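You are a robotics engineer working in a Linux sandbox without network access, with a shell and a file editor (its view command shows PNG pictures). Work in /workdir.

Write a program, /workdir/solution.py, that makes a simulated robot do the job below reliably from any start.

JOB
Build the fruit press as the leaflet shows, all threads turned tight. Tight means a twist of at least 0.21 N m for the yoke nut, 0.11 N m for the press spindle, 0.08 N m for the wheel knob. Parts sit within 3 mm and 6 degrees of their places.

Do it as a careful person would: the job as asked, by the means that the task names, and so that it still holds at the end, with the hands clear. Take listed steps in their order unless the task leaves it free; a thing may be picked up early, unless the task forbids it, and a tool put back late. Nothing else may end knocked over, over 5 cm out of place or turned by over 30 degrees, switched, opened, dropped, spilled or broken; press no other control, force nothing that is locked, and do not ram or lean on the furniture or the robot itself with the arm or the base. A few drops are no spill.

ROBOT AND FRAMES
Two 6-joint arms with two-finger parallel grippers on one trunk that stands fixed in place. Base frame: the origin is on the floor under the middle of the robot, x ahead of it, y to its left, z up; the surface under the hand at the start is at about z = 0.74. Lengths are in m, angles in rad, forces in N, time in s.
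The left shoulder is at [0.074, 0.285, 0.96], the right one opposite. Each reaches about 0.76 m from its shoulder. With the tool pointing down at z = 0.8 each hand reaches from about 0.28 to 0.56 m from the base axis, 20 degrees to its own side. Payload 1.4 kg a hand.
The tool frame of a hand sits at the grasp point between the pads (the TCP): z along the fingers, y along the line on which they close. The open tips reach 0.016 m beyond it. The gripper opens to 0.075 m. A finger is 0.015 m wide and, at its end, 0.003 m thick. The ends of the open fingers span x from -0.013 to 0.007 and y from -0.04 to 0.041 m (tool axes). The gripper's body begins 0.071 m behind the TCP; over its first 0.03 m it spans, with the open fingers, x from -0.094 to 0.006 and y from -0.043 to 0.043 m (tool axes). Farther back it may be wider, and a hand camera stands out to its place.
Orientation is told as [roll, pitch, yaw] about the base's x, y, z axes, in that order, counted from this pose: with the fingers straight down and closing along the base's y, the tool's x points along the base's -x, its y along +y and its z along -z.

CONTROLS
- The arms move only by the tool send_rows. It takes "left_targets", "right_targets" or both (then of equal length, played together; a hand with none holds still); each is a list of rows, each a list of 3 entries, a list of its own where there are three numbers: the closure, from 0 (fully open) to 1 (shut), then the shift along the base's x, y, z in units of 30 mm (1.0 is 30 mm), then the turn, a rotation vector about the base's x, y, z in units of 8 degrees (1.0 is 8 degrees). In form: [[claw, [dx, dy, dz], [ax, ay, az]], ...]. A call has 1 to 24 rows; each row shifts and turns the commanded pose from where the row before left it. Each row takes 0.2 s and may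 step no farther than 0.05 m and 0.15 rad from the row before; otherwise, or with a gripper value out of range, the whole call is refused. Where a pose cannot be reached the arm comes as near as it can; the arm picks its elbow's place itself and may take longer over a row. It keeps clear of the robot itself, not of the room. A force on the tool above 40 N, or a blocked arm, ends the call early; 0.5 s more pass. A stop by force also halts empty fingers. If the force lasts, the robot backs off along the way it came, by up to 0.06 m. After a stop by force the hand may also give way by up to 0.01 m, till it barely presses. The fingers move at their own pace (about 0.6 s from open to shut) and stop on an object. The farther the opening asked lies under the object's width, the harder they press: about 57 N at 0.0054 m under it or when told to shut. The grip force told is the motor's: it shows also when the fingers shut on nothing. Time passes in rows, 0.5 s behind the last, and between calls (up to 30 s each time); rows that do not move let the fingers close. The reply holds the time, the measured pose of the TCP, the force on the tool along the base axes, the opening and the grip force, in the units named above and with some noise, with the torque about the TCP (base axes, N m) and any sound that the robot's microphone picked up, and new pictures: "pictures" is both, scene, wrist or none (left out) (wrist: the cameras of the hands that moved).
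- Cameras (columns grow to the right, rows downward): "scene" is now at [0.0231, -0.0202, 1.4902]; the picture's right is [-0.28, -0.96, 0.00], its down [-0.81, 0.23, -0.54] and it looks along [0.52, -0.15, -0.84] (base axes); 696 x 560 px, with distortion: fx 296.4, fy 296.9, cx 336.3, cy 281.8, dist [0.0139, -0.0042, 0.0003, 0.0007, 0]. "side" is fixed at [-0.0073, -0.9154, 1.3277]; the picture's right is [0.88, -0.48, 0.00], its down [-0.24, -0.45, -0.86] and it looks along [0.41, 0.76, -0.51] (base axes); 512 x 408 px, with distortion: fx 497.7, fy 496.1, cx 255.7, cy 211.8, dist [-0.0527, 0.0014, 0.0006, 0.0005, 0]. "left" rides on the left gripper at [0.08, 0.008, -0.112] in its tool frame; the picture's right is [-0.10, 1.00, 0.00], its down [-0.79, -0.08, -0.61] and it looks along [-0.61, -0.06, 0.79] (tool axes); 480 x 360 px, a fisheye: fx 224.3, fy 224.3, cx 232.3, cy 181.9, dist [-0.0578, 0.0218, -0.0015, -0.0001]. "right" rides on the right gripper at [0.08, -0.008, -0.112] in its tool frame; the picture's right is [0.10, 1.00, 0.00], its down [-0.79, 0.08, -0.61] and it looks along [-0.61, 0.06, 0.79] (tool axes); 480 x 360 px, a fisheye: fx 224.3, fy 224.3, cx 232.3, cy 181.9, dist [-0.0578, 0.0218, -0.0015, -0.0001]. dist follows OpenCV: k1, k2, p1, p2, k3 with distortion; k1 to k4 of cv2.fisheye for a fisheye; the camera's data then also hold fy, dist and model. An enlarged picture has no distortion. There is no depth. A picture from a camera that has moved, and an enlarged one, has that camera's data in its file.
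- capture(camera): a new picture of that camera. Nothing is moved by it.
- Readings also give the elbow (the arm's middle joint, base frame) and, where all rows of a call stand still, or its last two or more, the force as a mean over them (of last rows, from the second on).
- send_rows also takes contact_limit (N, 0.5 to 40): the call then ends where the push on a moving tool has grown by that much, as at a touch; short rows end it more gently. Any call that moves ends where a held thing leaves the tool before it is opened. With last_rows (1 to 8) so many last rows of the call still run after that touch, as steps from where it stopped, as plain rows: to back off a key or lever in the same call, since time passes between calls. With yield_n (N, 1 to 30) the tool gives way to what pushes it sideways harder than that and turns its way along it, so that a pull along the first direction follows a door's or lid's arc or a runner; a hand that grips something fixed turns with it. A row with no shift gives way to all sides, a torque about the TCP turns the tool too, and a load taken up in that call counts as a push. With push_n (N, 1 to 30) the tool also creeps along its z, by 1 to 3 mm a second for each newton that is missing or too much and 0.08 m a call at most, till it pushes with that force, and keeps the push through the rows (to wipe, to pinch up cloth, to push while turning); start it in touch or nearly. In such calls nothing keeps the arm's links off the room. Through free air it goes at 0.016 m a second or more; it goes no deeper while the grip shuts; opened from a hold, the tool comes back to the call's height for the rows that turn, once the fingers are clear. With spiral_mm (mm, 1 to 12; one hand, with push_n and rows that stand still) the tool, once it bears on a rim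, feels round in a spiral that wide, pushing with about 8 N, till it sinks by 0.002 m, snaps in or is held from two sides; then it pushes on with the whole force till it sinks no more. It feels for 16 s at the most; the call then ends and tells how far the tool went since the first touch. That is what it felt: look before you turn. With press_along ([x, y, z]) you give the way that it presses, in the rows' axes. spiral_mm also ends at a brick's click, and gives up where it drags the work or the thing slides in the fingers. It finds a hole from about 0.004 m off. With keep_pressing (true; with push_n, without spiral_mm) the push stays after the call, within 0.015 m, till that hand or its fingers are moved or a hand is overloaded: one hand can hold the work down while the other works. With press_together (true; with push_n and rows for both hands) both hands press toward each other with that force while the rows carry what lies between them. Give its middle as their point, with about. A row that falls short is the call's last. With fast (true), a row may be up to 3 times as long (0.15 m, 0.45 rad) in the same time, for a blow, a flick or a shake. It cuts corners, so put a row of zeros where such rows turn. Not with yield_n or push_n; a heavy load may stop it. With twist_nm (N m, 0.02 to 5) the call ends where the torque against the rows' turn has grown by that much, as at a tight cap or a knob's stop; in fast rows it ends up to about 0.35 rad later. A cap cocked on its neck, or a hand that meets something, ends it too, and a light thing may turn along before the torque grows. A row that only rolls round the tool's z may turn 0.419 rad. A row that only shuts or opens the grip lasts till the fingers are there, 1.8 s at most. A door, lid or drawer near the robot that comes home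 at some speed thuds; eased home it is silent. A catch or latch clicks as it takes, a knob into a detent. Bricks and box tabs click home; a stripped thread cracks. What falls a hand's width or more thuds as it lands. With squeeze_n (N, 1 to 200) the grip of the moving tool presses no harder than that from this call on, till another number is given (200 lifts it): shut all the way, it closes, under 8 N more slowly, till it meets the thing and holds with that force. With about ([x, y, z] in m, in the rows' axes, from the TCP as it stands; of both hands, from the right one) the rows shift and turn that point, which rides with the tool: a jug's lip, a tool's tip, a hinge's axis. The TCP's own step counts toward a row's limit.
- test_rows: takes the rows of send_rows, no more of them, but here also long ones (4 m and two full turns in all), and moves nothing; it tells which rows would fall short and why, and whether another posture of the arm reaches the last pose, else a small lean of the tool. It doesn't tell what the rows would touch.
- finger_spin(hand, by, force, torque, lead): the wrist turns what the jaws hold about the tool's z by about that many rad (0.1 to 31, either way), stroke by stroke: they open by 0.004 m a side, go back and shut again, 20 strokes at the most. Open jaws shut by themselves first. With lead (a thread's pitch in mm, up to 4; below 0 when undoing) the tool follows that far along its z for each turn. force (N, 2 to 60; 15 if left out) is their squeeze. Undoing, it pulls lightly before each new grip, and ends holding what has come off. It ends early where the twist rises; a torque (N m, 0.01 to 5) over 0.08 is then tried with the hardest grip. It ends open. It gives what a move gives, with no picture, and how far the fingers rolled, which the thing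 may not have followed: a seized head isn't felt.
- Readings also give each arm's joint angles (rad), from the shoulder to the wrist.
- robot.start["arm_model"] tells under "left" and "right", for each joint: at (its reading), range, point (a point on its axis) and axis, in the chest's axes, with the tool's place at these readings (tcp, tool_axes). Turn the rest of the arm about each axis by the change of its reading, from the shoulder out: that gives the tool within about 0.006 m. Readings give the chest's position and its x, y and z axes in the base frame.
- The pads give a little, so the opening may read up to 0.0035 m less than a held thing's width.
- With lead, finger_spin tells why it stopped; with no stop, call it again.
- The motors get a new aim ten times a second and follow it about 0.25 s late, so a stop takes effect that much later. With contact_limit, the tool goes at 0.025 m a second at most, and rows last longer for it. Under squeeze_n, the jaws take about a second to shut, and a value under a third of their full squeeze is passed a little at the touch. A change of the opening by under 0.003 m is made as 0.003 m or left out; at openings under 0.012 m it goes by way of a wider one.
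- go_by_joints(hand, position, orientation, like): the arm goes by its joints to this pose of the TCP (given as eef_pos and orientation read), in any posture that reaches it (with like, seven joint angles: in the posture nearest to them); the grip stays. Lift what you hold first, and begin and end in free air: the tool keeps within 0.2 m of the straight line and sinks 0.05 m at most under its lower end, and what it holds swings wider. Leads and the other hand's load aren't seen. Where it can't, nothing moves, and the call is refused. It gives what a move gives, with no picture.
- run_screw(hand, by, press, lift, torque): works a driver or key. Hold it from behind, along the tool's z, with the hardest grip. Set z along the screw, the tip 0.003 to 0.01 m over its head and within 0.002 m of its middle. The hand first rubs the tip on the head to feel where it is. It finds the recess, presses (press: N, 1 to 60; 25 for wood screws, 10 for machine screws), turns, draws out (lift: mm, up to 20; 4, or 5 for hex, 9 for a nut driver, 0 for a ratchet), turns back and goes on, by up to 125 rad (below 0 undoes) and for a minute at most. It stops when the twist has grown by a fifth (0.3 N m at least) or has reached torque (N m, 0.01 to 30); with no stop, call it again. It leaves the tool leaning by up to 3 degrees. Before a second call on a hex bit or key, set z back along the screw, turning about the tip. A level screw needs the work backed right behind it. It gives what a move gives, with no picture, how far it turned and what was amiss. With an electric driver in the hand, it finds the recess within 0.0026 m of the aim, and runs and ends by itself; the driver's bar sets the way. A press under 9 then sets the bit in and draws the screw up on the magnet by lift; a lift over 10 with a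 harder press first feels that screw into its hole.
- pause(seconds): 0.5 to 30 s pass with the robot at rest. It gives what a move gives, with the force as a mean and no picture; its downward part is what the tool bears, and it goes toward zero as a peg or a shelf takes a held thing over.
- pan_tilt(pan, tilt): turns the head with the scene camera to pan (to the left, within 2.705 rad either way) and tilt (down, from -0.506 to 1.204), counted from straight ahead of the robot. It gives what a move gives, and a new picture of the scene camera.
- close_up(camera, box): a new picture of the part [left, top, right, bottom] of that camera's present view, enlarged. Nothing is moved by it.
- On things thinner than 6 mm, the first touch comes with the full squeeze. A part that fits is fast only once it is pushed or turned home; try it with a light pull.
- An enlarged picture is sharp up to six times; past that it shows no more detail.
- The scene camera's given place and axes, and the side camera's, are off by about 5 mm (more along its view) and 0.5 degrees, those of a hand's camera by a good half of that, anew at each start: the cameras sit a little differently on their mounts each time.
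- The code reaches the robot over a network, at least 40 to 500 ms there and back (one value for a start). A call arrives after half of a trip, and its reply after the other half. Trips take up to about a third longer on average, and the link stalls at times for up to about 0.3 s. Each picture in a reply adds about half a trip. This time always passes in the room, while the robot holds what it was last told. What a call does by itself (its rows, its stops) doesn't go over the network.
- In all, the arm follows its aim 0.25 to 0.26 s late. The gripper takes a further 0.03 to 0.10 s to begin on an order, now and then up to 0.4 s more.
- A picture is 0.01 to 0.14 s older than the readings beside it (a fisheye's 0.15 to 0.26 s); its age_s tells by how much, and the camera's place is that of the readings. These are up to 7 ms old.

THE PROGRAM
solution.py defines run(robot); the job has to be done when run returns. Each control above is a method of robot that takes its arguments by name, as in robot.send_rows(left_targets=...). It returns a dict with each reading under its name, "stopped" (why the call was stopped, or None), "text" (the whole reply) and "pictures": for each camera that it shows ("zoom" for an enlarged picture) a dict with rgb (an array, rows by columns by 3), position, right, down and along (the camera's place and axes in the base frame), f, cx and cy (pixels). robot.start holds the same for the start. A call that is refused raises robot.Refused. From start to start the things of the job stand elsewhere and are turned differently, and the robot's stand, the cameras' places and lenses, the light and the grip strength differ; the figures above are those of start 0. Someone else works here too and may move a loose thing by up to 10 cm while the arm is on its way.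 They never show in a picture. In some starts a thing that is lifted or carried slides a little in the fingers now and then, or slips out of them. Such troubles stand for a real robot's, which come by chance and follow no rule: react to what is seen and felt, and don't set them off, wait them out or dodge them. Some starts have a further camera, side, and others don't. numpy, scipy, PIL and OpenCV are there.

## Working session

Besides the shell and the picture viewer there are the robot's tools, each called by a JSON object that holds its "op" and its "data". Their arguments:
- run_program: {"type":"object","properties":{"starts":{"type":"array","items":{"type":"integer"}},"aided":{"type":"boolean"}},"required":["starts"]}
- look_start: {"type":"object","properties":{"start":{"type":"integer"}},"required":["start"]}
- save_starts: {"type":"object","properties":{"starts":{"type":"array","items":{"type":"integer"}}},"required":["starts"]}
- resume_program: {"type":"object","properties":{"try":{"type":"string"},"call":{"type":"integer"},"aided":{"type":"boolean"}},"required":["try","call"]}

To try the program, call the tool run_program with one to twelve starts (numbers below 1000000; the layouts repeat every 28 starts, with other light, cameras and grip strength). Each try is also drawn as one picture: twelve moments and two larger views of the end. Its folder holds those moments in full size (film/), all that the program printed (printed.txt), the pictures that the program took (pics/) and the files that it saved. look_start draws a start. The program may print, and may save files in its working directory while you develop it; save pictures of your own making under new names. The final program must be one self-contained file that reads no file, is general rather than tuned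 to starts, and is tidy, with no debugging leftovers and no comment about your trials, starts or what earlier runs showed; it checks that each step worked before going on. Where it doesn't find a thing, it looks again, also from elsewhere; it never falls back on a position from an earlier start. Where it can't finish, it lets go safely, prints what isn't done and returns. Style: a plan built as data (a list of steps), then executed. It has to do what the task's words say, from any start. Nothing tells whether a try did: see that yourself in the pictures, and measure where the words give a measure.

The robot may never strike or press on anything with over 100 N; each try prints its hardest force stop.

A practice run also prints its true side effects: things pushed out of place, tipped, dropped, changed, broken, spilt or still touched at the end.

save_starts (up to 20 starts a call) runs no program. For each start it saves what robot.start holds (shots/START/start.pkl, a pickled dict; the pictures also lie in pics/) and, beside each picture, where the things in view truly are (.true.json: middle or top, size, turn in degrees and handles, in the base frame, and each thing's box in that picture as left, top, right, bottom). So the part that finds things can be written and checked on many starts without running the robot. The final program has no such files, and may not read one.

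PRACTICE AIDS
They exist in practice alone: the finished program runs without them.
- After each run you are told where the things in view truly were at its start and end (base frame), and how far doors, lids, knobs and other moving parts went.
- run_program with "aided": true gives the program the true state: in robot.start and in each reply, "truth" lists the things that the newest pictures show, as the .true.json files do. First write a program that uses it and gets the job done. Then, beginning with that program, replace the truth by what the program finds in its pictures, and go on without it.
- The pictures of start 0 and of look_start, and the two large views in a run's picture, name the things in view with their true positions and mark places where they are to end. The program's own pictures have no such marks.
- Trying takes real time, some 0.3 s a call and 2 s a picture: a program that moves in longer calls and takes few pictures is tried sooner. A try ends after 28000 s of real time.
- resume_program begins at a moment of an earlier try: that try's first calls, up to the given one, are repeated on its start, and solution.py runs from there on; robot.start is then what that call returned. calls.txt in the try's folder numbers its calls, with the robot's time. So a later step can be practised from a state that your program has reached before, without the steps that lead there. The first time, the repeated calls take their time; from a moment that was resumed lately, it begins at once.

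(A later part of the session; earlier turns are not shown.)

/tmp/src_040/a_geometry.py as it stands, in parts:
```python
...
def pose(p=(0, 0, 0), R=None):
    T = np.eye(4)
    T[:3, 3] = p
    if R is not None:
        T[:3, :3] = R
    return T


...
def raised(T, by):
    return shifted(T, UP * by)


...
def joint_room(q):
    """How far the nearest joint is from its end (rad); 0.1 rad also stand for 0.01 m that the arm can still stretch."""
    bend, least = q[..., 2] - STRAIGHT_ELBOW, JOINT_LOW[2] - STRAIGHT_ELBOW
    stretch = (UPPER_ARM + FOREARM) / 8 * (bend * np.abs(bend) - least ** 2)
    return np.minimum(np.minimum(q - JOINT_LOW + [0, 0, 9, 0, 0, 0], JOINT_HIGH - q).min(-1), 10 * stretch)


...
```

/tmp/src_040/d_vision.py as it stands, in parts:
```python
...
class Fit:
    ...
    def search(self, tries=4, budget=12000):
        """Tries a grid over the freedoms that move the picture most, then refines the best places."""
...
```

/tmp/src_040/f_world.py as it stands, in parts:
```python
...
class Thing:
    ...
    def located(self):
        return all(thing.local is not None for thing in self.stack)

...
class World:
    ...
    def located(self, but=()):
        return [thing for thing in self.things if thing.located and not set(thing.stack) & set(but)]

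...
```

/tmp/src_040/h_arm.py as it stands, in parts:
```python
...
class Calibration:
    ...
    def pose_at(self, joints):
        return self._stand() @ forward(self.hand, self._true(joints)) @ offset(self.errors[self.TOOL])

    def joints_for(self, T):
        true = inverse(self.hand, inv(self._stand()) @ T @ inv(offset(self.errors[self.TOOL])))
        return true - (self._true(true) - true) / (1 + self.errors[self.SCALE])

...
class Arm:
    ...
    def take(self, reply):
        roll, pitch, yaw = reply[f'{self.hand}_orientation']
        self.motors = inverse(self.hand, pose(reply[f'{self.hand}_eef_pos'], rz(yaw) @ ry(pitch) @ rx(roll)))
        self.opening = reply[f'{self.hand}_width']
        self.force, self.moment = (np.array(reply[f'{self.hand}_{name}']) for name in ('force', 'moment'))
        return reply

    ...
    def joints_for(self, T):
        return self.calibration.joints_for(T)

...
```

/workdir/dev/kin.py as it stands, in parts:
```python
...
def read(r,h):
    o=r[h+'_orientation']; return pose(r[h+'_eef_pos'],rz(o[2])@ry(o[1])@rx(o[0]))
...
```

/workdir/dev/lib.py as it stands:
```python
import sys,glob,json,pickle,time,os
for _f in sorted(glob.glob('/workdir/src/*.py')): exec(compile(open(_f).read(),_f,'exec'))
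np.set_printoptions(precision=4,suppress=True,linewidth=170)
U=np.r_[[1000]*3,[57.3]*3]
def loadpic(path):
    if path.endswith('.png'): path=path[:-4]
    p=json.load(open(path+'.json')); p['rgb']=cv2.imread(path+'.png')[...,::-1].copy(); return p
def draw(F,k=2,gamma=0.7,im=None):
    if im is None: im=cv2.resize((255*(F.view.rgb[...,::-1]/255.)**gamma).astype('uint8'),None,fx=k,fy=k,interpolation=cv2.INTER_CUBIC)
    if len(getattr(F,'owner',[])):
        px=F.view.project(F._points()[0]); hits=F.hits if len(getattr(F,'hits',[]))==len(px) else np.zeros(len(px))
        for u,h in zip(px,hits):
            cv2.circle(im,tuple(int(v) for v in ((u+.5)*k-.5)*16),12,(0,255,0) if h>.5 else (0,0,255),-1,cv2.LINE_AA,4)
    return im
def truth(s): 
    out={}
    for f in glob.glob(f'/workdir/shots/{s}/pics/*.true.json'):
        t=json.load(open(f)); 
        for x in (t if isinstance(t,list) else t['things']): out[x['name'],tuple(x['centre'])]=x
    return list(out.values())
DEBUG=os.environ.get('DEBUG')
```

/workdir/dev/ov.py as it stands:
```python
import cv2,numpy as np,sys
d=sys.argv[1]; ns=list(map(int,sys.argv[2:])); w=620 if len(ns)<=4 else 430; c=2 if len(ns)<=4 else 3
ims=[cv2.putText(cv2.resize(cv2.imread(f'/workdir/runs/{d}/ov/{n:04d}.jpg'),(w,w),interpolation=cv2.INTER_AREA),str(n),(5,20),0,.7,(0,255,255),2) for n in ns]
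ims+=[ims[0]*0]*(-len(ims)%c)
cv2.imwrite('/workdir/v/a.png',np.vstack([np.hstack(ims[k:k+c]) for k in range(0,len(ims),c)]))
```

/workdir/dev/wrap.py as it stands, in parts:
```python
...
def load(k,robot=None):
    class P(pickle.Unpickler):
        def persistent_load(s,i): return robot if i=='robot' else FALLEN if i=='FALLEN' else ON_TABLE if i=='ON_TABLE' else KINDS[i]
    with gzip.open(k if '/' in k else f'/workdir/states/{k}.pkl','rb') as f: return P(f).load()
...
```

```bash
cd /workdir; cat > dev/t2.py <<'E'
import glob,re,numpy as np
for f in sorted(glob.glob('/workdir/runs/0[234]*/log.txt')):
    L=open(f).read().split('\n'); i=0; out=[]
    while i<len(L):
        if '] PULL' in L[i]:
            s=L[i].split('PULL')[1]; j=i+1; F=[]; b=0; Z=[]
            while j<len(L) and not re.search('PULL|STEP|CARRY|mishap',L[j]):
                m=re.search(r'lag \((.*?)\).*F \((.*?)\).* w(.*)',L[j])
                if m and float(m[3])<6: v=list(map(float,m[2].split())); F.append(np.hypot(v[0],v[1])); Z.append(v[2])
                b+='blocked' in L[j]; j+=1
            if F: out.append(f'{s} n{len(F)} max{max(F):.0f} med{np.median(F):.0f} z{np.median(Z):.0f} b{b}')
            i=j
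        else: i+=1
    if out: print(f.split('/')[-2],' | '.join(out)[:260])
E
python3 dev/t2.py; cat src/c_parts.py | head -70
```

```text
030_start12  (-131.2 -108.1 0.0) n15 max18 med14 z-4 b0 |  (-67.6 -59.4 0.0) n15 max17 med15 z-6 b0
030_start13  (-166.6 -33.6 0.0) n19 max18 med16 z-6 b1 |  (-27.3 -12.5 0.0) n9 max16 med12 z-8 b0
030_start7  (-160.0 -3.9 0.0) n23 max17 med16 z-5 b0
031_start0  (-116.1 -30.2 0.0) n12 max18 med14 z-5 b1 |  (-75.8 -25.5 0.0) n12 max17 med15 z-4 b1 |  (-38.3 -11.6 0.0) n11 max16 med14 z-5 b0
031_start12  (-140.1 -96.4 0.0) n14 max16 med14 z-4 b0 |  (-81.3 -58.2 0.0) n13 max17 med14 z-4 b0 |  (-51.2 -31.3 0.0) n14 max18 med15 z-5 b0
031_start13  (-166.6 -33.6 0.0) n3 max12 med1 z-2 b0 |  (-166.5 -34.3 0.0) n13 max20 med16 z-4 b1 |  (-108.1 -20.4 0.0) n17 max17 med15 z-5 b0
031_start7  (-159.9 -4.2 0.0) n23 max18 med17 z-2 b0
032_start0  (-116.1 -30.4 0.0) n12 max19 med14 z-5 b1 |  (-75.6 -26.2 0.0) n3 max9 med3 z-3 b0 |  (-76.2 -24.5 0.0) n12 max17 med13 z-5 b1 |  (-27.7 -11.6 0.0) n11 max16 med13 z-5 b1
032_start13  (-166.6 -33.8 0.0) n14 max19 med15 z-4 b1 |  (-86.9 -23.6 0.0) n13 max18 med15 z-5 b1 |  (-38.8 -9.9 0.0) n12 max16 med14 z-6 b0
032_start2  (-29.9 -2.0 0.0) n11 max15 med13 z-6 b0
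033_start0  (-116.1 -30.3 0.0) n15 max18 med15 z-5 b1 |  (-38.0 -12.5 0.0) n11 max17 med15 z-7 b0
033_start12  (-131.0 -108.3 0.0) n14 max16 med14 z-4 b0 |  (-87.2 -67.1 0.0) n12 max16 med14 z-4 b0 |  (-55.2 -43.1 0.0) n12 max16 med14 z-4 b0 |  (-31.0 -25.3 0.0) n12 max16 med14 z-4 b0
033_start2  (-28.4 -9.7 0.0) n9 max15 med12 z-7 b0
033_start7  (-160.0 -3.7 0.0) n20 max18 med16 z-3 b0 |  (-26.6 -13.9 0.0) n10 max15 med12 z-7 b0
034_start30  (-40.0 0.5 0.0) n11 max16 med13 z-7 b1
034_start35  (-150.0 -3.4 0.0) n21 max18 med16 z-4 b0
037_start31  (-159.9 -4.9 0.0) n13 max19 med15 z-4 b0 |  (-119.9 -4.3 0.0) n15 max18 med15 z-5 b0 |  (-49.0 -10.1 0.0) n12 max16 med14 z-5 b0
037_start41  (-167.1 -31.5 0.0) n16 max19 med16 z-5 b1 |  (-67.4 -18.8 0.0) n12 max18 med14 z-6 b1 |  (-18.3 -8.1 0.0) n10 max16 med12 z-6 b0
037_start44  (-172.0 -53.0 0.0) n13 max18 med13 z-4 b1 |  (-133.0 -43.8 0.0) n10 max18 med13 z-4 b1 |  (-115.1 -33.9 0.0) n11 max17 med13 z-5 b1 |  (-74.5 -29.1 0.0) n9 max18 med17 z-4 b1
039_start44  (-172.0 -53.0 0.0) n20 max19 med15 z-4 b3 |  (-133.9 -41.0 0.0) n17 max18 med16 z-4 b2 |  (-84.5 -31.0 0.0) n17 max17 med15 z-5 b3 |  (-56.7 -19.5 0.0) n13 max16 med15 z-6 b0
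040_start102  (-69.6 -7.4 0.0) n14 max17 med14 z-6 b0
040_start39  (-185.5 -41.1 0.0) n43 max19 med15 z-5 b3 |  (-58.6 -12.7 0.0) n12 max16 med14 z-6 b2 |  (-19.5 4.4 0.0) n10 max16 med13 z-6 b0
040_start93  (-19.4 4.9 0.0) n10 max16 med13 z-7 b0
040_start98  (-59.9 4.0 0.0) n13 max16 med14 z-5 b0


# ---------------------------------------------------------------- the parts (mm)

POST_X, POST_SHOULDER, STUD_TOP, DISH_FLOOR = 94.2, 142.0, 172.0, 22.0
SIEVE_FLOOR, SIEVE_TOP, STAVE_RING, STAVE_LENGTH = 3.0, 18.0, 50.0, 76.0
HOOP_SKIRT, BLOCK_TOP, CAP_SOCKET, CAP_HEIGHT, YOKE_TOP, BUSH_TOP = 12.0, 84.0, 13.5, 17.0, 16.0, 24.0
THREAD_FOOT, HEX_FOOT, HEX_TOP, SQUARE_TOP, SPINDLE_TOP, WHEEL_TOP = 33.5, 64.2, 82.5, 94.8, 108.0, 13.0
RACK_PITCH, RACK_FLOOR, HOLDER_FLOOR, NUT_SEAT = 55.0, 8.0, 7.5, POST_SHOULDER + YOKE_TOP
NUT_LEAD_IN, SPINDLE_LEAD_IN, KNOB_LEAD_IN = 6.0, 3.7, 5.0

# log(red / green) and log(blue / green), less the table's; how far they may stray; how pale they may get
COLOURS = {'table': (0, 0, 0.12, 0), 'cream': (0.14, -0.23, 0.07, 0.7), 'steel': (0.12, -0.13, 0.05, 0.8),
           'green': (-0.42, -0.25, 0.2, 0.5), 'wood': (0.41, -0.52, 0.11, 0.55), 'brown': (0.42, -0.33, 0.12, 0.6),
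           'copper': (0.62, -0.55, 0.14, 0.4), 'brass': (0.32, -1.1, 0.17, 0.35), 'red': (1.4, -0.3, 0.3, 0.45),
           'black': (0.1, -0.1, 0.12, 0.7)}


def around(count, place, phase=0.0):
    """Copies of a place, evenly turned about z."""
    return [at(R=rz(phase + 2 * np.pi * k / count)) @ place for k in range(count)]


def base_shape():
    """Which of its two like sides bears the spout is left open."""
    solids = [prism(79.8, 18.5, 33, 75.1, show='tT'), prism(75.1, 3, DISH_FLOOR, show='t')]
    solids += [prism(rectangle(4.4, 11), DISH_FLOOR, 25.6, place=place, show='tb')
               for place in around(4, at(64.4), np.pi / 4)]
    for side in around(2, at()):
        solids += [prism(5, 0, 22, place=side @ at(0, -80, 17, rx(np.pi / 2)), show=''),
                   prism(rectangle(31.4, 28.5), 0, 20.8, place=side @ at(93.7), show='tb'),
                   prism(7.4, 20.8, POST_SHOULDER, place=side @ at(POST_X)),
                   prism(3.8, POST_SHOULDER, STUD_TOP, place=side @ at(POST_X), show='ts')]
    return Shape(solids)


def sieve_shape():
    side = np.array([[45.6, 12.4], [54.4, 12.4]])
    wedge = np.vstack([side, (side * [1, -1] @ rz(np.pi / 5)[:2, :2].T)[::-1]])
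    walls = ((57.4, 55.9, SIEVE_TOP, 'tbsT'), (55.9, 54.4, 16.4, 'T'), (45.6, 44.1, 16.4, 'tb'), (44.1, 42.6, SIEVE_TOP, 'tTBS'))
    return Shape([prism(60.4, 0, SIEVE_FLOOR, show='t')]
                 + [prism(polygon(10, outer), SIEVE_FLOOR, top, polygon(10, inner), show=show)
                    for outer, inner, top, show in walls]
                 + [prism(wedge, SIEVE_FLOOR, 17, place=place, show='t') for place in around(10, at())])


def rack_shape():
    return Shape([prism(rectangle(95.7, 272.4), 0, RACK_FLOOR, show='b'),
                  prism(rectangle(46.5, 272.4), RACK_FLOOR, 23.7, show='ts')]
                 + [prism(rectangle(14.9, 272.4), RACK_FLOOR, 23.7, place=place, show='ts')
                    for place in around(2, at(40.4))])


def yoke_shape():
    bar = prism(rectangle(214.3, 26), 0, YOKE_TOP)
    bar.mark(4.4, around(2, at(POST_X, z=YOKE_TOP)))
    return Shape([bar, prism(12.6, YOKE_TOP, BUSH_TOP, 8.8, show='tbsT')])


def spindle_shape():
    return Shape([prism(5.8, 0, THREAD_FOOT, show='bs'), prism(6.9, THREAD_FOOT, HEX_FOOT, show='s'),
                  prism(polygon(6, 10.8), HEX_FOOT, HEX_TOP), prism(rectangle(9, 9), HEX_TOP, SQUARE_TOP),
                  prism(2.4, SQUARE_TOP, SPINDLE_TOP)])


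def wheel_shape():
    return Shape([prism(46.3, 1.5, WHEEL_TOP, 38.1), prism(rectangle(20, 20), 0, WHEEL_TOP, rectangle(11.2, 11.2))]
                 + [prism(rectangle(28, 7.2), 2.9, 9.5, place=place, show='tb') for place in around(4, at(24))])
```

```bash
cd /workdir; python3 dev/ov.py 040_start39 708 709 718; cat > dev/t1.py <<'E'
from wrap import *
job,n,(t,m)=load('77dd6e8aa4a4'); w=job.world; a=m.take.arm
for x in w.located(): 
    if not x.support: print(x.name,(x.middle*1e3).round())
print(a.pose.round(3), m.take.pose[:3,3], m.give.pose[:3,3], m.place.pose[:3,3])
for h in (0,0.01,0.02,0.03,0.05):
    j=a.joints_for(raised(a.pose,h)); print(h,j.round(2),joint_room(j).round(3))
print('way out',a.way_out, a.calibration.pose_at(a.way_out)[:3,3])
E
cd dev; python3 t1.py
```

```text
press base [ 430. -169.  826.]
rack [ 366. -457.  752.]
holder [ 533. -434.  757.]
knob [ 608. -323.  747.]
[[ 0.641  0.525 -0.56   0.665]
 [-0.404  0.851  0.336  0.24 ]
 [ 0.653  0.01   0.758  0.763]
 [ 0.     0.     0.     1.   ]] [0.6564 0.2364 0.7583] [0.4504 0.03   0.7583] [0.485 0.055 0.74 ]
0 [-0.03  1.41  0.52  0.68 -0.35 -0.44] -0.006
0.01 [-0.03  1.39  0.51  0.7  -0.35 -0.44] -0.01
0.02 [-0.03  1.38  0.49  0.73 -0.35 -0.44] -0.016
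0.03 [-0.03  1.37  0.47  0.76 -0.35 -0.44] -0.025
0.05 [-0.03  1.38  0.37  0.85 -0.35 -0.44] -0.047
way out [-0.0354  1.3082  0.607   0.7005 -0.3609 -0.4336] [0.6567 0.2349 0.7907]
```

View /workdir/v/a.png

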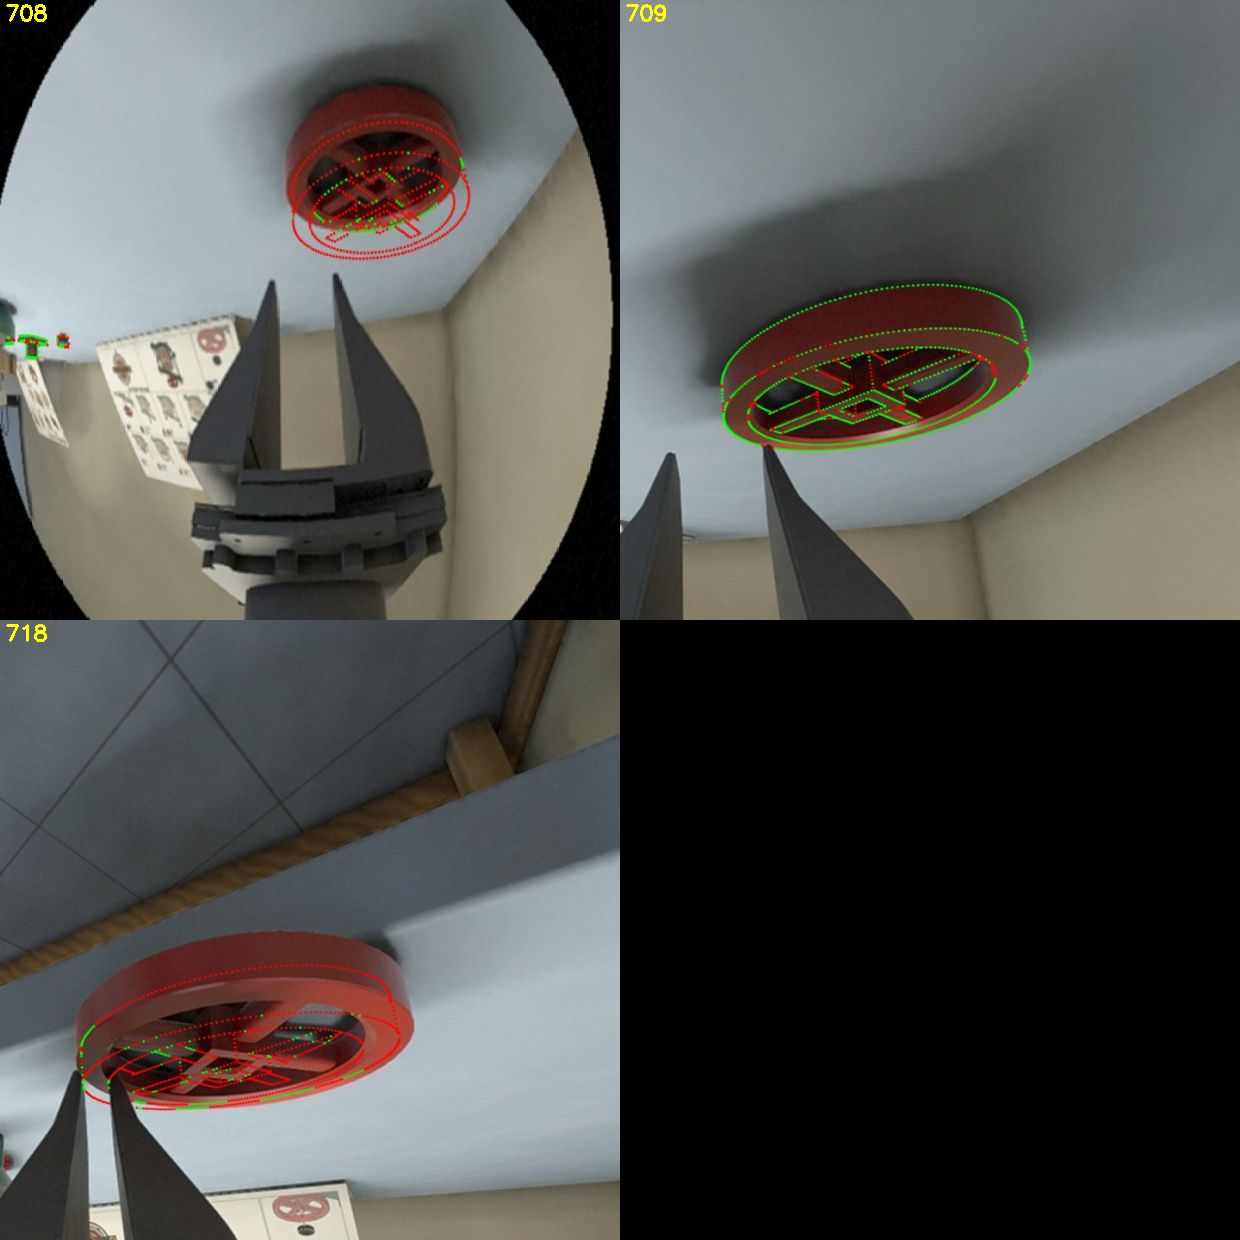

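```bash
cd /workdir; sed -n 1,95p src/a_geometry.py; cat src/b_solids.py; sed -n 70,140p src/c_parts.py
```

```text
"""Builds the fruit press of the leaflet with a two-armed robot.

Every part has a solid model whose edges are fitted to the pictures. The head camera finds the parts; the hand
cameras measure where a hand truly is, how a part lies in it and where it has to go. The job is a list of steps
(see make_plan); each step is checked before the next one begins.

Hand frame: origin at the grasp point, x away from the hand's camera, y along the closing line, z up the fingers.
"""
import contextlib
import functools
import itertools
from dataclasses import dataclass

import cv2
import numpy as np
from scipy.optimize import linear_sum_assignment
from scipy.spatial import ConvexHull, KDTree
from scipy.spatial.transform import Rotation

MM = 0.001
DEG = np.pi / 180
UP = np.array([0.0, 0.0, 1.0])
TABLE_Z = 0.74
HANDS = ('left', 'right')

inv = np.linalg.inv
norm = np.linalg.norm


class Failed(Exception):
    """Something that the job needs did not work."""


# ---------------------------------------------------------------- poses

def rx(a):
    c, s = np.cos(a), np.sin(a)
    return np.array([[1, 0, 0], [0, c, -s], [0, s, c]])


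def ry(a):
    c, s = np.cos(a), np.sin(a)
    return np.array([[c, 0, s], [0, 1, 0], [-s, 0, c]])


def rz(a):
    c, s = np.cos(a), np.sin(a)
    return np.array([[c, -s, 0], [s, c, 0], [0, 0, 1]])


def rexp(vector):
    return cv2.Rodrigues(np.array(vector, float))[0]


def rlog(R):
    return Rotation.from_matrix(R).as_rotvec()


def pose(p=(0, 0, 0), R=None):
    T = np.eye(4)
    T[:3, 3] = p
    if R is not None:
        T[:3, :3] = R
    return T


def flat(x, y, yaw=0.0, z=TABLE_Z):
    return pose((x, y, z), rz(yaw))


def shifted(T, by):
    return pose(T[:3, 3] + by, T[:3, :3])


def raised(T, by):
    return shifted(T, UP * by)


def apply(T, points):
    return np.asarray(points, float) @ T[:3, :3].T + T[:3, 3]


def offset(twist):
    return pose(twist[:3], rexp(twist[3:]))


def twist_of(T):
    return np.r_[T[:3, 3], rlog(T[:3, :3])]


def adjoint(T):
    """Turns a small twist in the frame T into one in the frame that T is given in."""
    R = T[:3, :3]
    return np.block([[R, np.cross(T[:3, 3], R.T).T], [np.zeros((3, 3)), R]])


# ---------------------------------------------------------------- solid models (given in mm, kept in m)

EDGE_STEP = 1.2 * MM


def polygon(corners, apothem, phase=0.0):
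    """A regular polygon; one of its sides faces the direction phase."""
    angles = phase + (np.arange(corners) + 0.5) * 2 * np.pi / corners
    return np.c_[np.cos(angles), np.sin(angles)] * apothem / np.cos(np.pi / corners)


def rectangle(length, width):
    return np.array([[1, 1], [-1, 1], [-1, -1], [1, -1]]) * [length / 2, width / 2]


def at(x=0.0, y=0.0, z=0.0, R=None):
    return pose(np.array([x, y, z]) * MM, R)


def line_points(a, b):
    count = max(1, int(norm(b - a) / EDGE_STEP))
    points = a + np.outer((np.arange(count) + 0.5) / count, b - a)
    return np.c_[points, np.tile((b - a) / norm(b - a), (count, 1))]


def outline_points(outline, z):
    if np.isscalar(outline):
        count = max(12, int(2 * np.pi * outline / EDGE_STEP))
        angles = np.arange(count) * 2 * np.pi / count
        c, s = np.cos(angles), np.sin(angles)
        return np.c_[outline * c, outline * s, np.full(count, z), -s, c, np.zeros(count)]
    corners = np.c_[outline, np.full(len(outline), z)]
    return np.vstack([line_points(a, b) for a, b in zip(corners, np.roll(corners, -1, 0))])


def side_planes(outline, inscribed):
    if np.isscalar(outline):
        corners = 12 if outline < 10 * MM else 32
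        outline = polygon(corners, outline * (np.cos(np.pi / corners) if inscribed else 1))
    along = np.roll(outline, -1, 0) - outline
    normals = np.c_[along[:, 1], -along[:, 0]] / norm(along, axis=1, keepdims=True)
    return np.c_[normals, np.zeros(len(outline)), -(normals * outline).sum(1)]


@dataclass
class Solid:
    """A convex body less an optional convex hole, both as planes (n, d) with n.p + d < 0 inside."""
    planes: np.ndarray
    hole: np.ndarray
    edges: np.ndarray        # rows of a point and a direction, on edges that show in pictures
    skin: np.ndarray         # points on its surface
    barrel: tuple = None     # ends and radius of a round side, whose outline depends on the view

    def __post_init__(self):
        self.centre = (self.skin.min(0) + self.skin.max(0)) / 2
        self.radius = norm(self.skin - self.centre, axis=1).max()

    def mark(self, radius, places):
        """Adds the edges of round holes that only need to be seen."""
        rim = outline_points(radius * MM, 0)
        self.edges = np.vstack([self.edges] + [np.c_[apply(place, rim[:, :3]), rim[:, 3:]] for place in places])

    def moved(self, T):
        edges = np.c_[apply(T, self.edges[:, :3]), self.edges[:, 3:] @ T[:3, :3].T]
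        return Solid(self.planes @ inv(T), None if self.hole is None else self.hole @ inv(T), edges,
                     apply(T, self.skin), self.barrel and (*apply(T, self.barrel[:2]), self.barrel[2]))

    def depth(self, points):
        """About how deep the points lie inside; below zero outside."""
        depth = -(points @ self.planes[:, :3].T + self.planes[:, 3]).max(1)
        return depth if self.hole is None else np.minimum(depth, (points @ self.hole[:, :3].T + self.hole[:, 3]).max(1))

    def heights(self, T, x, y):
        """With the solid at T: the height of its top over the points (x, y), or -inf where it is not."""
        def sides(planes):
            planes = planes @ inv(T)
            return x[..., None] * planes[:, 0] + y[..., None] * planes[:, 1] + planes[:, 3], planes[:, 2]
        level, slope = sides(self.planes)
        z = -level / np.where(np.abs(slope) < 1e-6, 1e-6, slope)
        top = np.where(slope > -1e-6, z, np.inf).min(-1)
        there = top > np.where(slope <= -1e-6, z, -np.inf).max(-1)
        if self.hole is not None and abs(T[2, 2]) > 0.99:
            level, slope = sides(self.hole)
            there &= (level + np.where(there, top, 0)[..., None] * slope).max(-1) > 0
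        return np.where(there, top, -np.inf)

    def hides(self, points, eye):
        """Which of the points it hides from the eye."""
        def span(planes, margin):
            start = points @ planes[:, :3].T + planes[:, 3] + margin
            rate = planes[:, :3] @ eye + planes[:, 3] + margin - start
            crossing = -start / np.where(np.abs(rate) < 1e-9, 1e-9, rate)
            return (np.where(rate <= -1e-9, crossing, 0).max(1).clip(0),
                    np.where(rate > -1e-9, crossing, 1).min(1).clip(max=1))
        enter, leave = span(self.planes, 0.15 * MM)
        inside = (leave - enter).clip(0)
        if self.hole is not None:
            hole_enter, hole_leave = span(self.hole, -0.15 * MM)
            inside -= (np.minimum(leave, hole_leave) - np.maximum(enter, hole_enter)).clip(0)
        return inside * norm(points - eye, axis=1) > 0.1 * MM


def prism(outline, z0, z1, hole=None, place=None, show='tbsTBS'):
    """An upright prism of a polygon or a circle (its radius).

    show names the edges to look for in pictures: top, bottom and side, in capitals those of the hole."""
    z0, z1 = z0 * MM, z1 * MM
    edges, skin, barrel = [np.zeros((0, 6))], [], None
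    for shape, letters in ((outline, 'tbs'), (hole, 'TBS')):
        if shape is None:
            continue
        shape = shape * MM
        edges += [outline_points(shape, z) for z, letter in zip((z1, z0), letters) if letter in show]
        skin += [outline_points(shape, z)[::3, :3] for z in np.linspace(z0, z1, 2 + int((z1 - z0) / 0.006))]
        if letters[2] in show and not np.isscalar(shape):
            edges += [line_points(np.r_[corner, z0], np.r_[corner, z1]) for corner in shape]
        elif letters[2] == 's' and 's' in show:
            barrel = (UP * z0, UP * z1, shape)
    planes = np.vstack([side_planes(outline * MM, True), [0, 0, 1, -z1], [0, 0, -1, z0]])
    solid = Solid(planes, None if hole is None else side_planes(hole * MM, False), np.vstack(edges), np.vstack(skin),
                  barrel)
    return solid if place is None else solid.moved(place)


def hull(corners):
    """The convex hull of the corners, with no edges to look for."""
    corners = np.array(corners, float) * MM
    planes = np.unique(ConvexHull(corners).equations.round(7), axis=0)
    skin = np.vstack([line_points(a, b)[::4, :3] for a, b in itertools.combinations(corners, 2)] + [corners])
    skin = skin[(skin @ planes[:, :3].T + planes[:, 3]).max(1) > -0.2 * MM]
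    skin = skin[np.unique((skin / 0.004).round(), axis=0, return_index=True)[1]]
    return Solid(planes, None, np.zeros((0, 6)), np.vstack([skin, corners]))


def wire(corners):
    """A line through the corners that shows in pictures and hides nothing."""
    edges = np.vstack([line_points(a * MM, b * MM) for a, b in zip(corners, corners[1:])])
    return Solid(np.array([[0.0, 0, 0, 1]]), None, edges, edges[:, :3])


class Shape:
    """A rigid union of solids, with its origin in the middle of its foot.

    evidence: the share of its edges that a picture has to show, in all and in the direction that shows worst."""

    def __init__(self, solids, evidence=(0.48, 0.36)):
        self.solids, self.evidence = solids, evidence
        self.edges = np.vstack([solid.edges for solid in solids])
        self.skin = np.vstack([solid.skin for solid in solids])
        self.centre = (self.skin.min(0) + self.skin.max(0)) / 2
        self.radius = norm(self.skin - self.centre, axis=1).max()
        self.height = self.skin[:, 2].max()

    def cloud(self, step):
        """Points all over its surface, about that far apart."""
        grid = np.stack(np.meshgrid(*map(np.arange, self.skin.min(0) + 1e-4, self.skin.max(0), [step] * 3)), -1)
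        grid = grid.reshape(-1, 3)
        depth = np.max([solid.depth(grid) for solid in self.solids], 0)
        points = np.vstack([self.skin[::-1], grid[(depth > 0) & (depth < step)]])
        return points[np.unique((points / step * 1.3).round(), axis=0, return_index=True)[1]]

    def lying(self, R):
        """The pose in which it lies on the ground, turned by R, with its middle over the origin."""
        skin = self.skin @ R.T
        return pose(-np.r_[(R @ self.centre)[:2], skin[:, 2].min()], R)

    def edges_from(self, eye):
        rows = [self.edges]
        for low, high, radius in (solid.barrel for solid in self.solids if solid.barrel):
            axis = (high - low) / norm(high - low)
            toward = eye - low - axis * np.dot(eye - low, axis)
            cosine = radius / max(norm(toward), 1e-9)
            if cosine < 0.7:
                toward /= norm(toward)
                for side in (-1, 1):
                    out = radius * (cosine * toward + side * np.sqrt(1 - cosine ** 2) * np.cross(axis, toward))
                    rows.append(line_points(low + out, high + out))
        return np.vstack(rows)

    def hides(self, points, eye):
        rays = points - eye
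        rays /= norm(rays, axis=1, keepdims=True)
        hidden = np.zeros(len(points), bool)

        def passing(thing, among):
            toward = thing.centre - eye
            return among[toward @ toward - (rays[among] @ toward) ** 2 < thing.radius ** 2]
        near = passing(self, np.arange(len(points)))
        for solid in self.solids if len(near) else ():
            some = passing(solid, near[~hidden[near]])
            if len(some):
                hidden[some] = solid.hides(points[some], eye)
        return hidden

def collared_shape(collar, collar_height, hole, *solids, evidence):
    """A round part whose underside has a collar around a hole."""
    foot = prism(collar, 0, collar_height)
    foot.mark(hole, [at()])
    return Shape([foot, *solids], evidence)


def pinch(x, y, z, axis_deg, width):
    """A place for the pads: a frame between them whose y is the closing line, and the width there."""
    return at(x, y, z, rz((axis_deg - 90) * DEG)), width * MM


@dataclass(eq=False)
class Kind:
    """What is known of a part before it is seen."""
    name: str
    shape: Shape
    colours: tuple
    looks: int               # turns about z at which it looks the same; 0 where it is round
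    folds: int               # turns about z at which it fits the hand and its place
    pinches: tuple = ()
    aliases: tuple = ()      # poses in its own frame at which it looks much the same, though it is not
    rests: tuple = ()        # how else than upright it may lie on the table
    makeshifts: tuple = ()   # pinches that only do for bringing it to where it is taken anew
    topples: bool = False    # whether it stands badly on the bare table
    leans: tuple = ()        # how it may lean on other things after a fall

    @property
    def flips(self):
        return any(R[2, 2] < -0.9 for R in self.rests)


ANY_WAY_UP = (ry(np.pi / 2), ry(np.pi))
BASE = Kind('base', base_shape(), ('cream', 'green', 'steel'), 2, 2,
            tuple(pinch(*77.5 * heading(angle * DEG)[:2], 31, angle, 4.7) for angle in range(30, 151, 10)),
            tuple(around(4, at())[1:]))
SIEVE = Kind('sieve', sieve_shape(), ('steel',), 10, 10, (pinch(STAVE_RING, 0, 11, 0, 14.8), pinch(STAVE_RING, 0, 14, 0, 14.8)))
STAVE = Kind('stave', Shape([prism(rectangle(7.8, 23.6), 0, STAVE_LENGTH)], (0.48, 0.3)), ('wood',), 2, 2,
             (pinch(0, 0, 70, 0, 8),), rests=(ry(np.pi / 2), rx(np.pi / 2)),
             makeshifts=(*(pinch(x, 0, 68, 90, 23.6) for x in (0, 4, 6.5)), *(pinch(0, y, 68, 0, 8) for y in (8, 14))),
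             topples=True, leans=tuple(turn(lean * DEG) for turn in (ry, rx) for lean in (72, 50, 25)))
HOOP = Kind('hoop', Shape([prism(polygon(10, 58.4), HOOP_SKIRT, 14.9, polygon(10, 45.6), show='tTB'),
                           prism(polygon(10, 58.4), 0, HOOP_SKIRT, polygon(10, 55), show='bs')]),
            ('steel',), 10, 10, (pinch(52.2, 0, 13, 0, 12.7),))
BLOCK = Kind('block', Shape([prism(40.1, 0, 13.5), prism(13.8, 13.5, BLOCK_TOP)]), ('wood',), 0, 24,
             (pinch(0, 0, 76, 0, 27.6),), rests=(ry(110.5 * DEG),))
CAP = Kind('cap', collared_shape(17.2, CAP_HEIGHT, 14.8, evidence=(0.48, 0.36)), ('copper',), 0, 24,
           (pinch(0, 0, 12, 0, 34.2),), rests=ANY_WAY_UP, makeshifts=(pinch(0, 0, 5, 0, 34.2),))
YOKE = Kind('yoke', yoke_shape(), ('green', 'brass'), 2, 2, (pinch(0, 0, 11, 90, 26),), rests=(rx(np.pi / 2),),
            makeshifts=(*(pinch(0, 0, z, 0, 25.2) for z in (23, 26)), *(pinch(x, 0, 12, 90, 26) for x in (28, 45))))
NUT = Kind('nut', collared_shape(8.1, 4, 4.5, prism(14.4, 4, 15.4, 4.4, show='tbsT'), evidence=(0.41, 0.31)), ('brass',), 0, 24,
           (pinch(0, 0, 10.5, 0, 29.4),), rests=ANY_WAY_UP, makeshifts=(pinch(0, 0, 5, 0, 29.4),))
SPINDLE = Kind('spindle', spindle_shape(), ('steel',), 2, 6, (pinch(0, 0, 75, 0, 21.6),), tuple(around(24, at())[1:12]),
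               rests=(ry(85.5 * DEG),), makeshifts=(pinch(0, 0, 75, 30, 23.5),), topples=True)
WHEEL = Kind('wheel', wheel_shape(), ('red',), 4, 4, (pinch(29.8, 29.8, 11, 45, 8.6),))
KNOB = Kind('knob', collared_shape(8, 2.3, 3, prism(13.4, 2.3, 14.6), evidence=(0.34, 0.25)),
            ('black',), 0, 24, (pinch(0, 0, 10.5, 0, 26.4),), rests=ANY_WAY_UP, makeshifts=(pinch(0, 0, 4.3, 0, 26.4),))
RACK = Kind('rack', rack_shape(), ('brown', 'wood'), 2, 2, aliases=(at(y=-RACK_PITCH), at(y=RACK_PITCH)))
HOLDER = Kind('holder', Shape([prism(rectangle(59.2, 59.2), 0, HOLDER_FLOOR, show='tb'),
                               prism(15.7, HOLDER_FLOOR, 33.4, 6.4, show='tbsT')]), ('brown',), 4, 4)

LEAST_MATCH = {BASE: 0.45, RACK: 0.5, SIEVE: 0.5, HOOP: 0.6, BLOCK: 0.7, YOKE: 0.7, HOLDER: 0.5, WHEEL: 0.48, CAP: 0.76,
               NUT: 0.62, KNOB: 0.66, STAVE: 0.73, SPINDLE: 0.6}      # share of edges that have to be in a picture
RACK_SLOTS = [at(row, RACK_PITCH * k, RACK_FLOOR) for row in (-28.1, 28.1) for k in range(-2, 3)]
```

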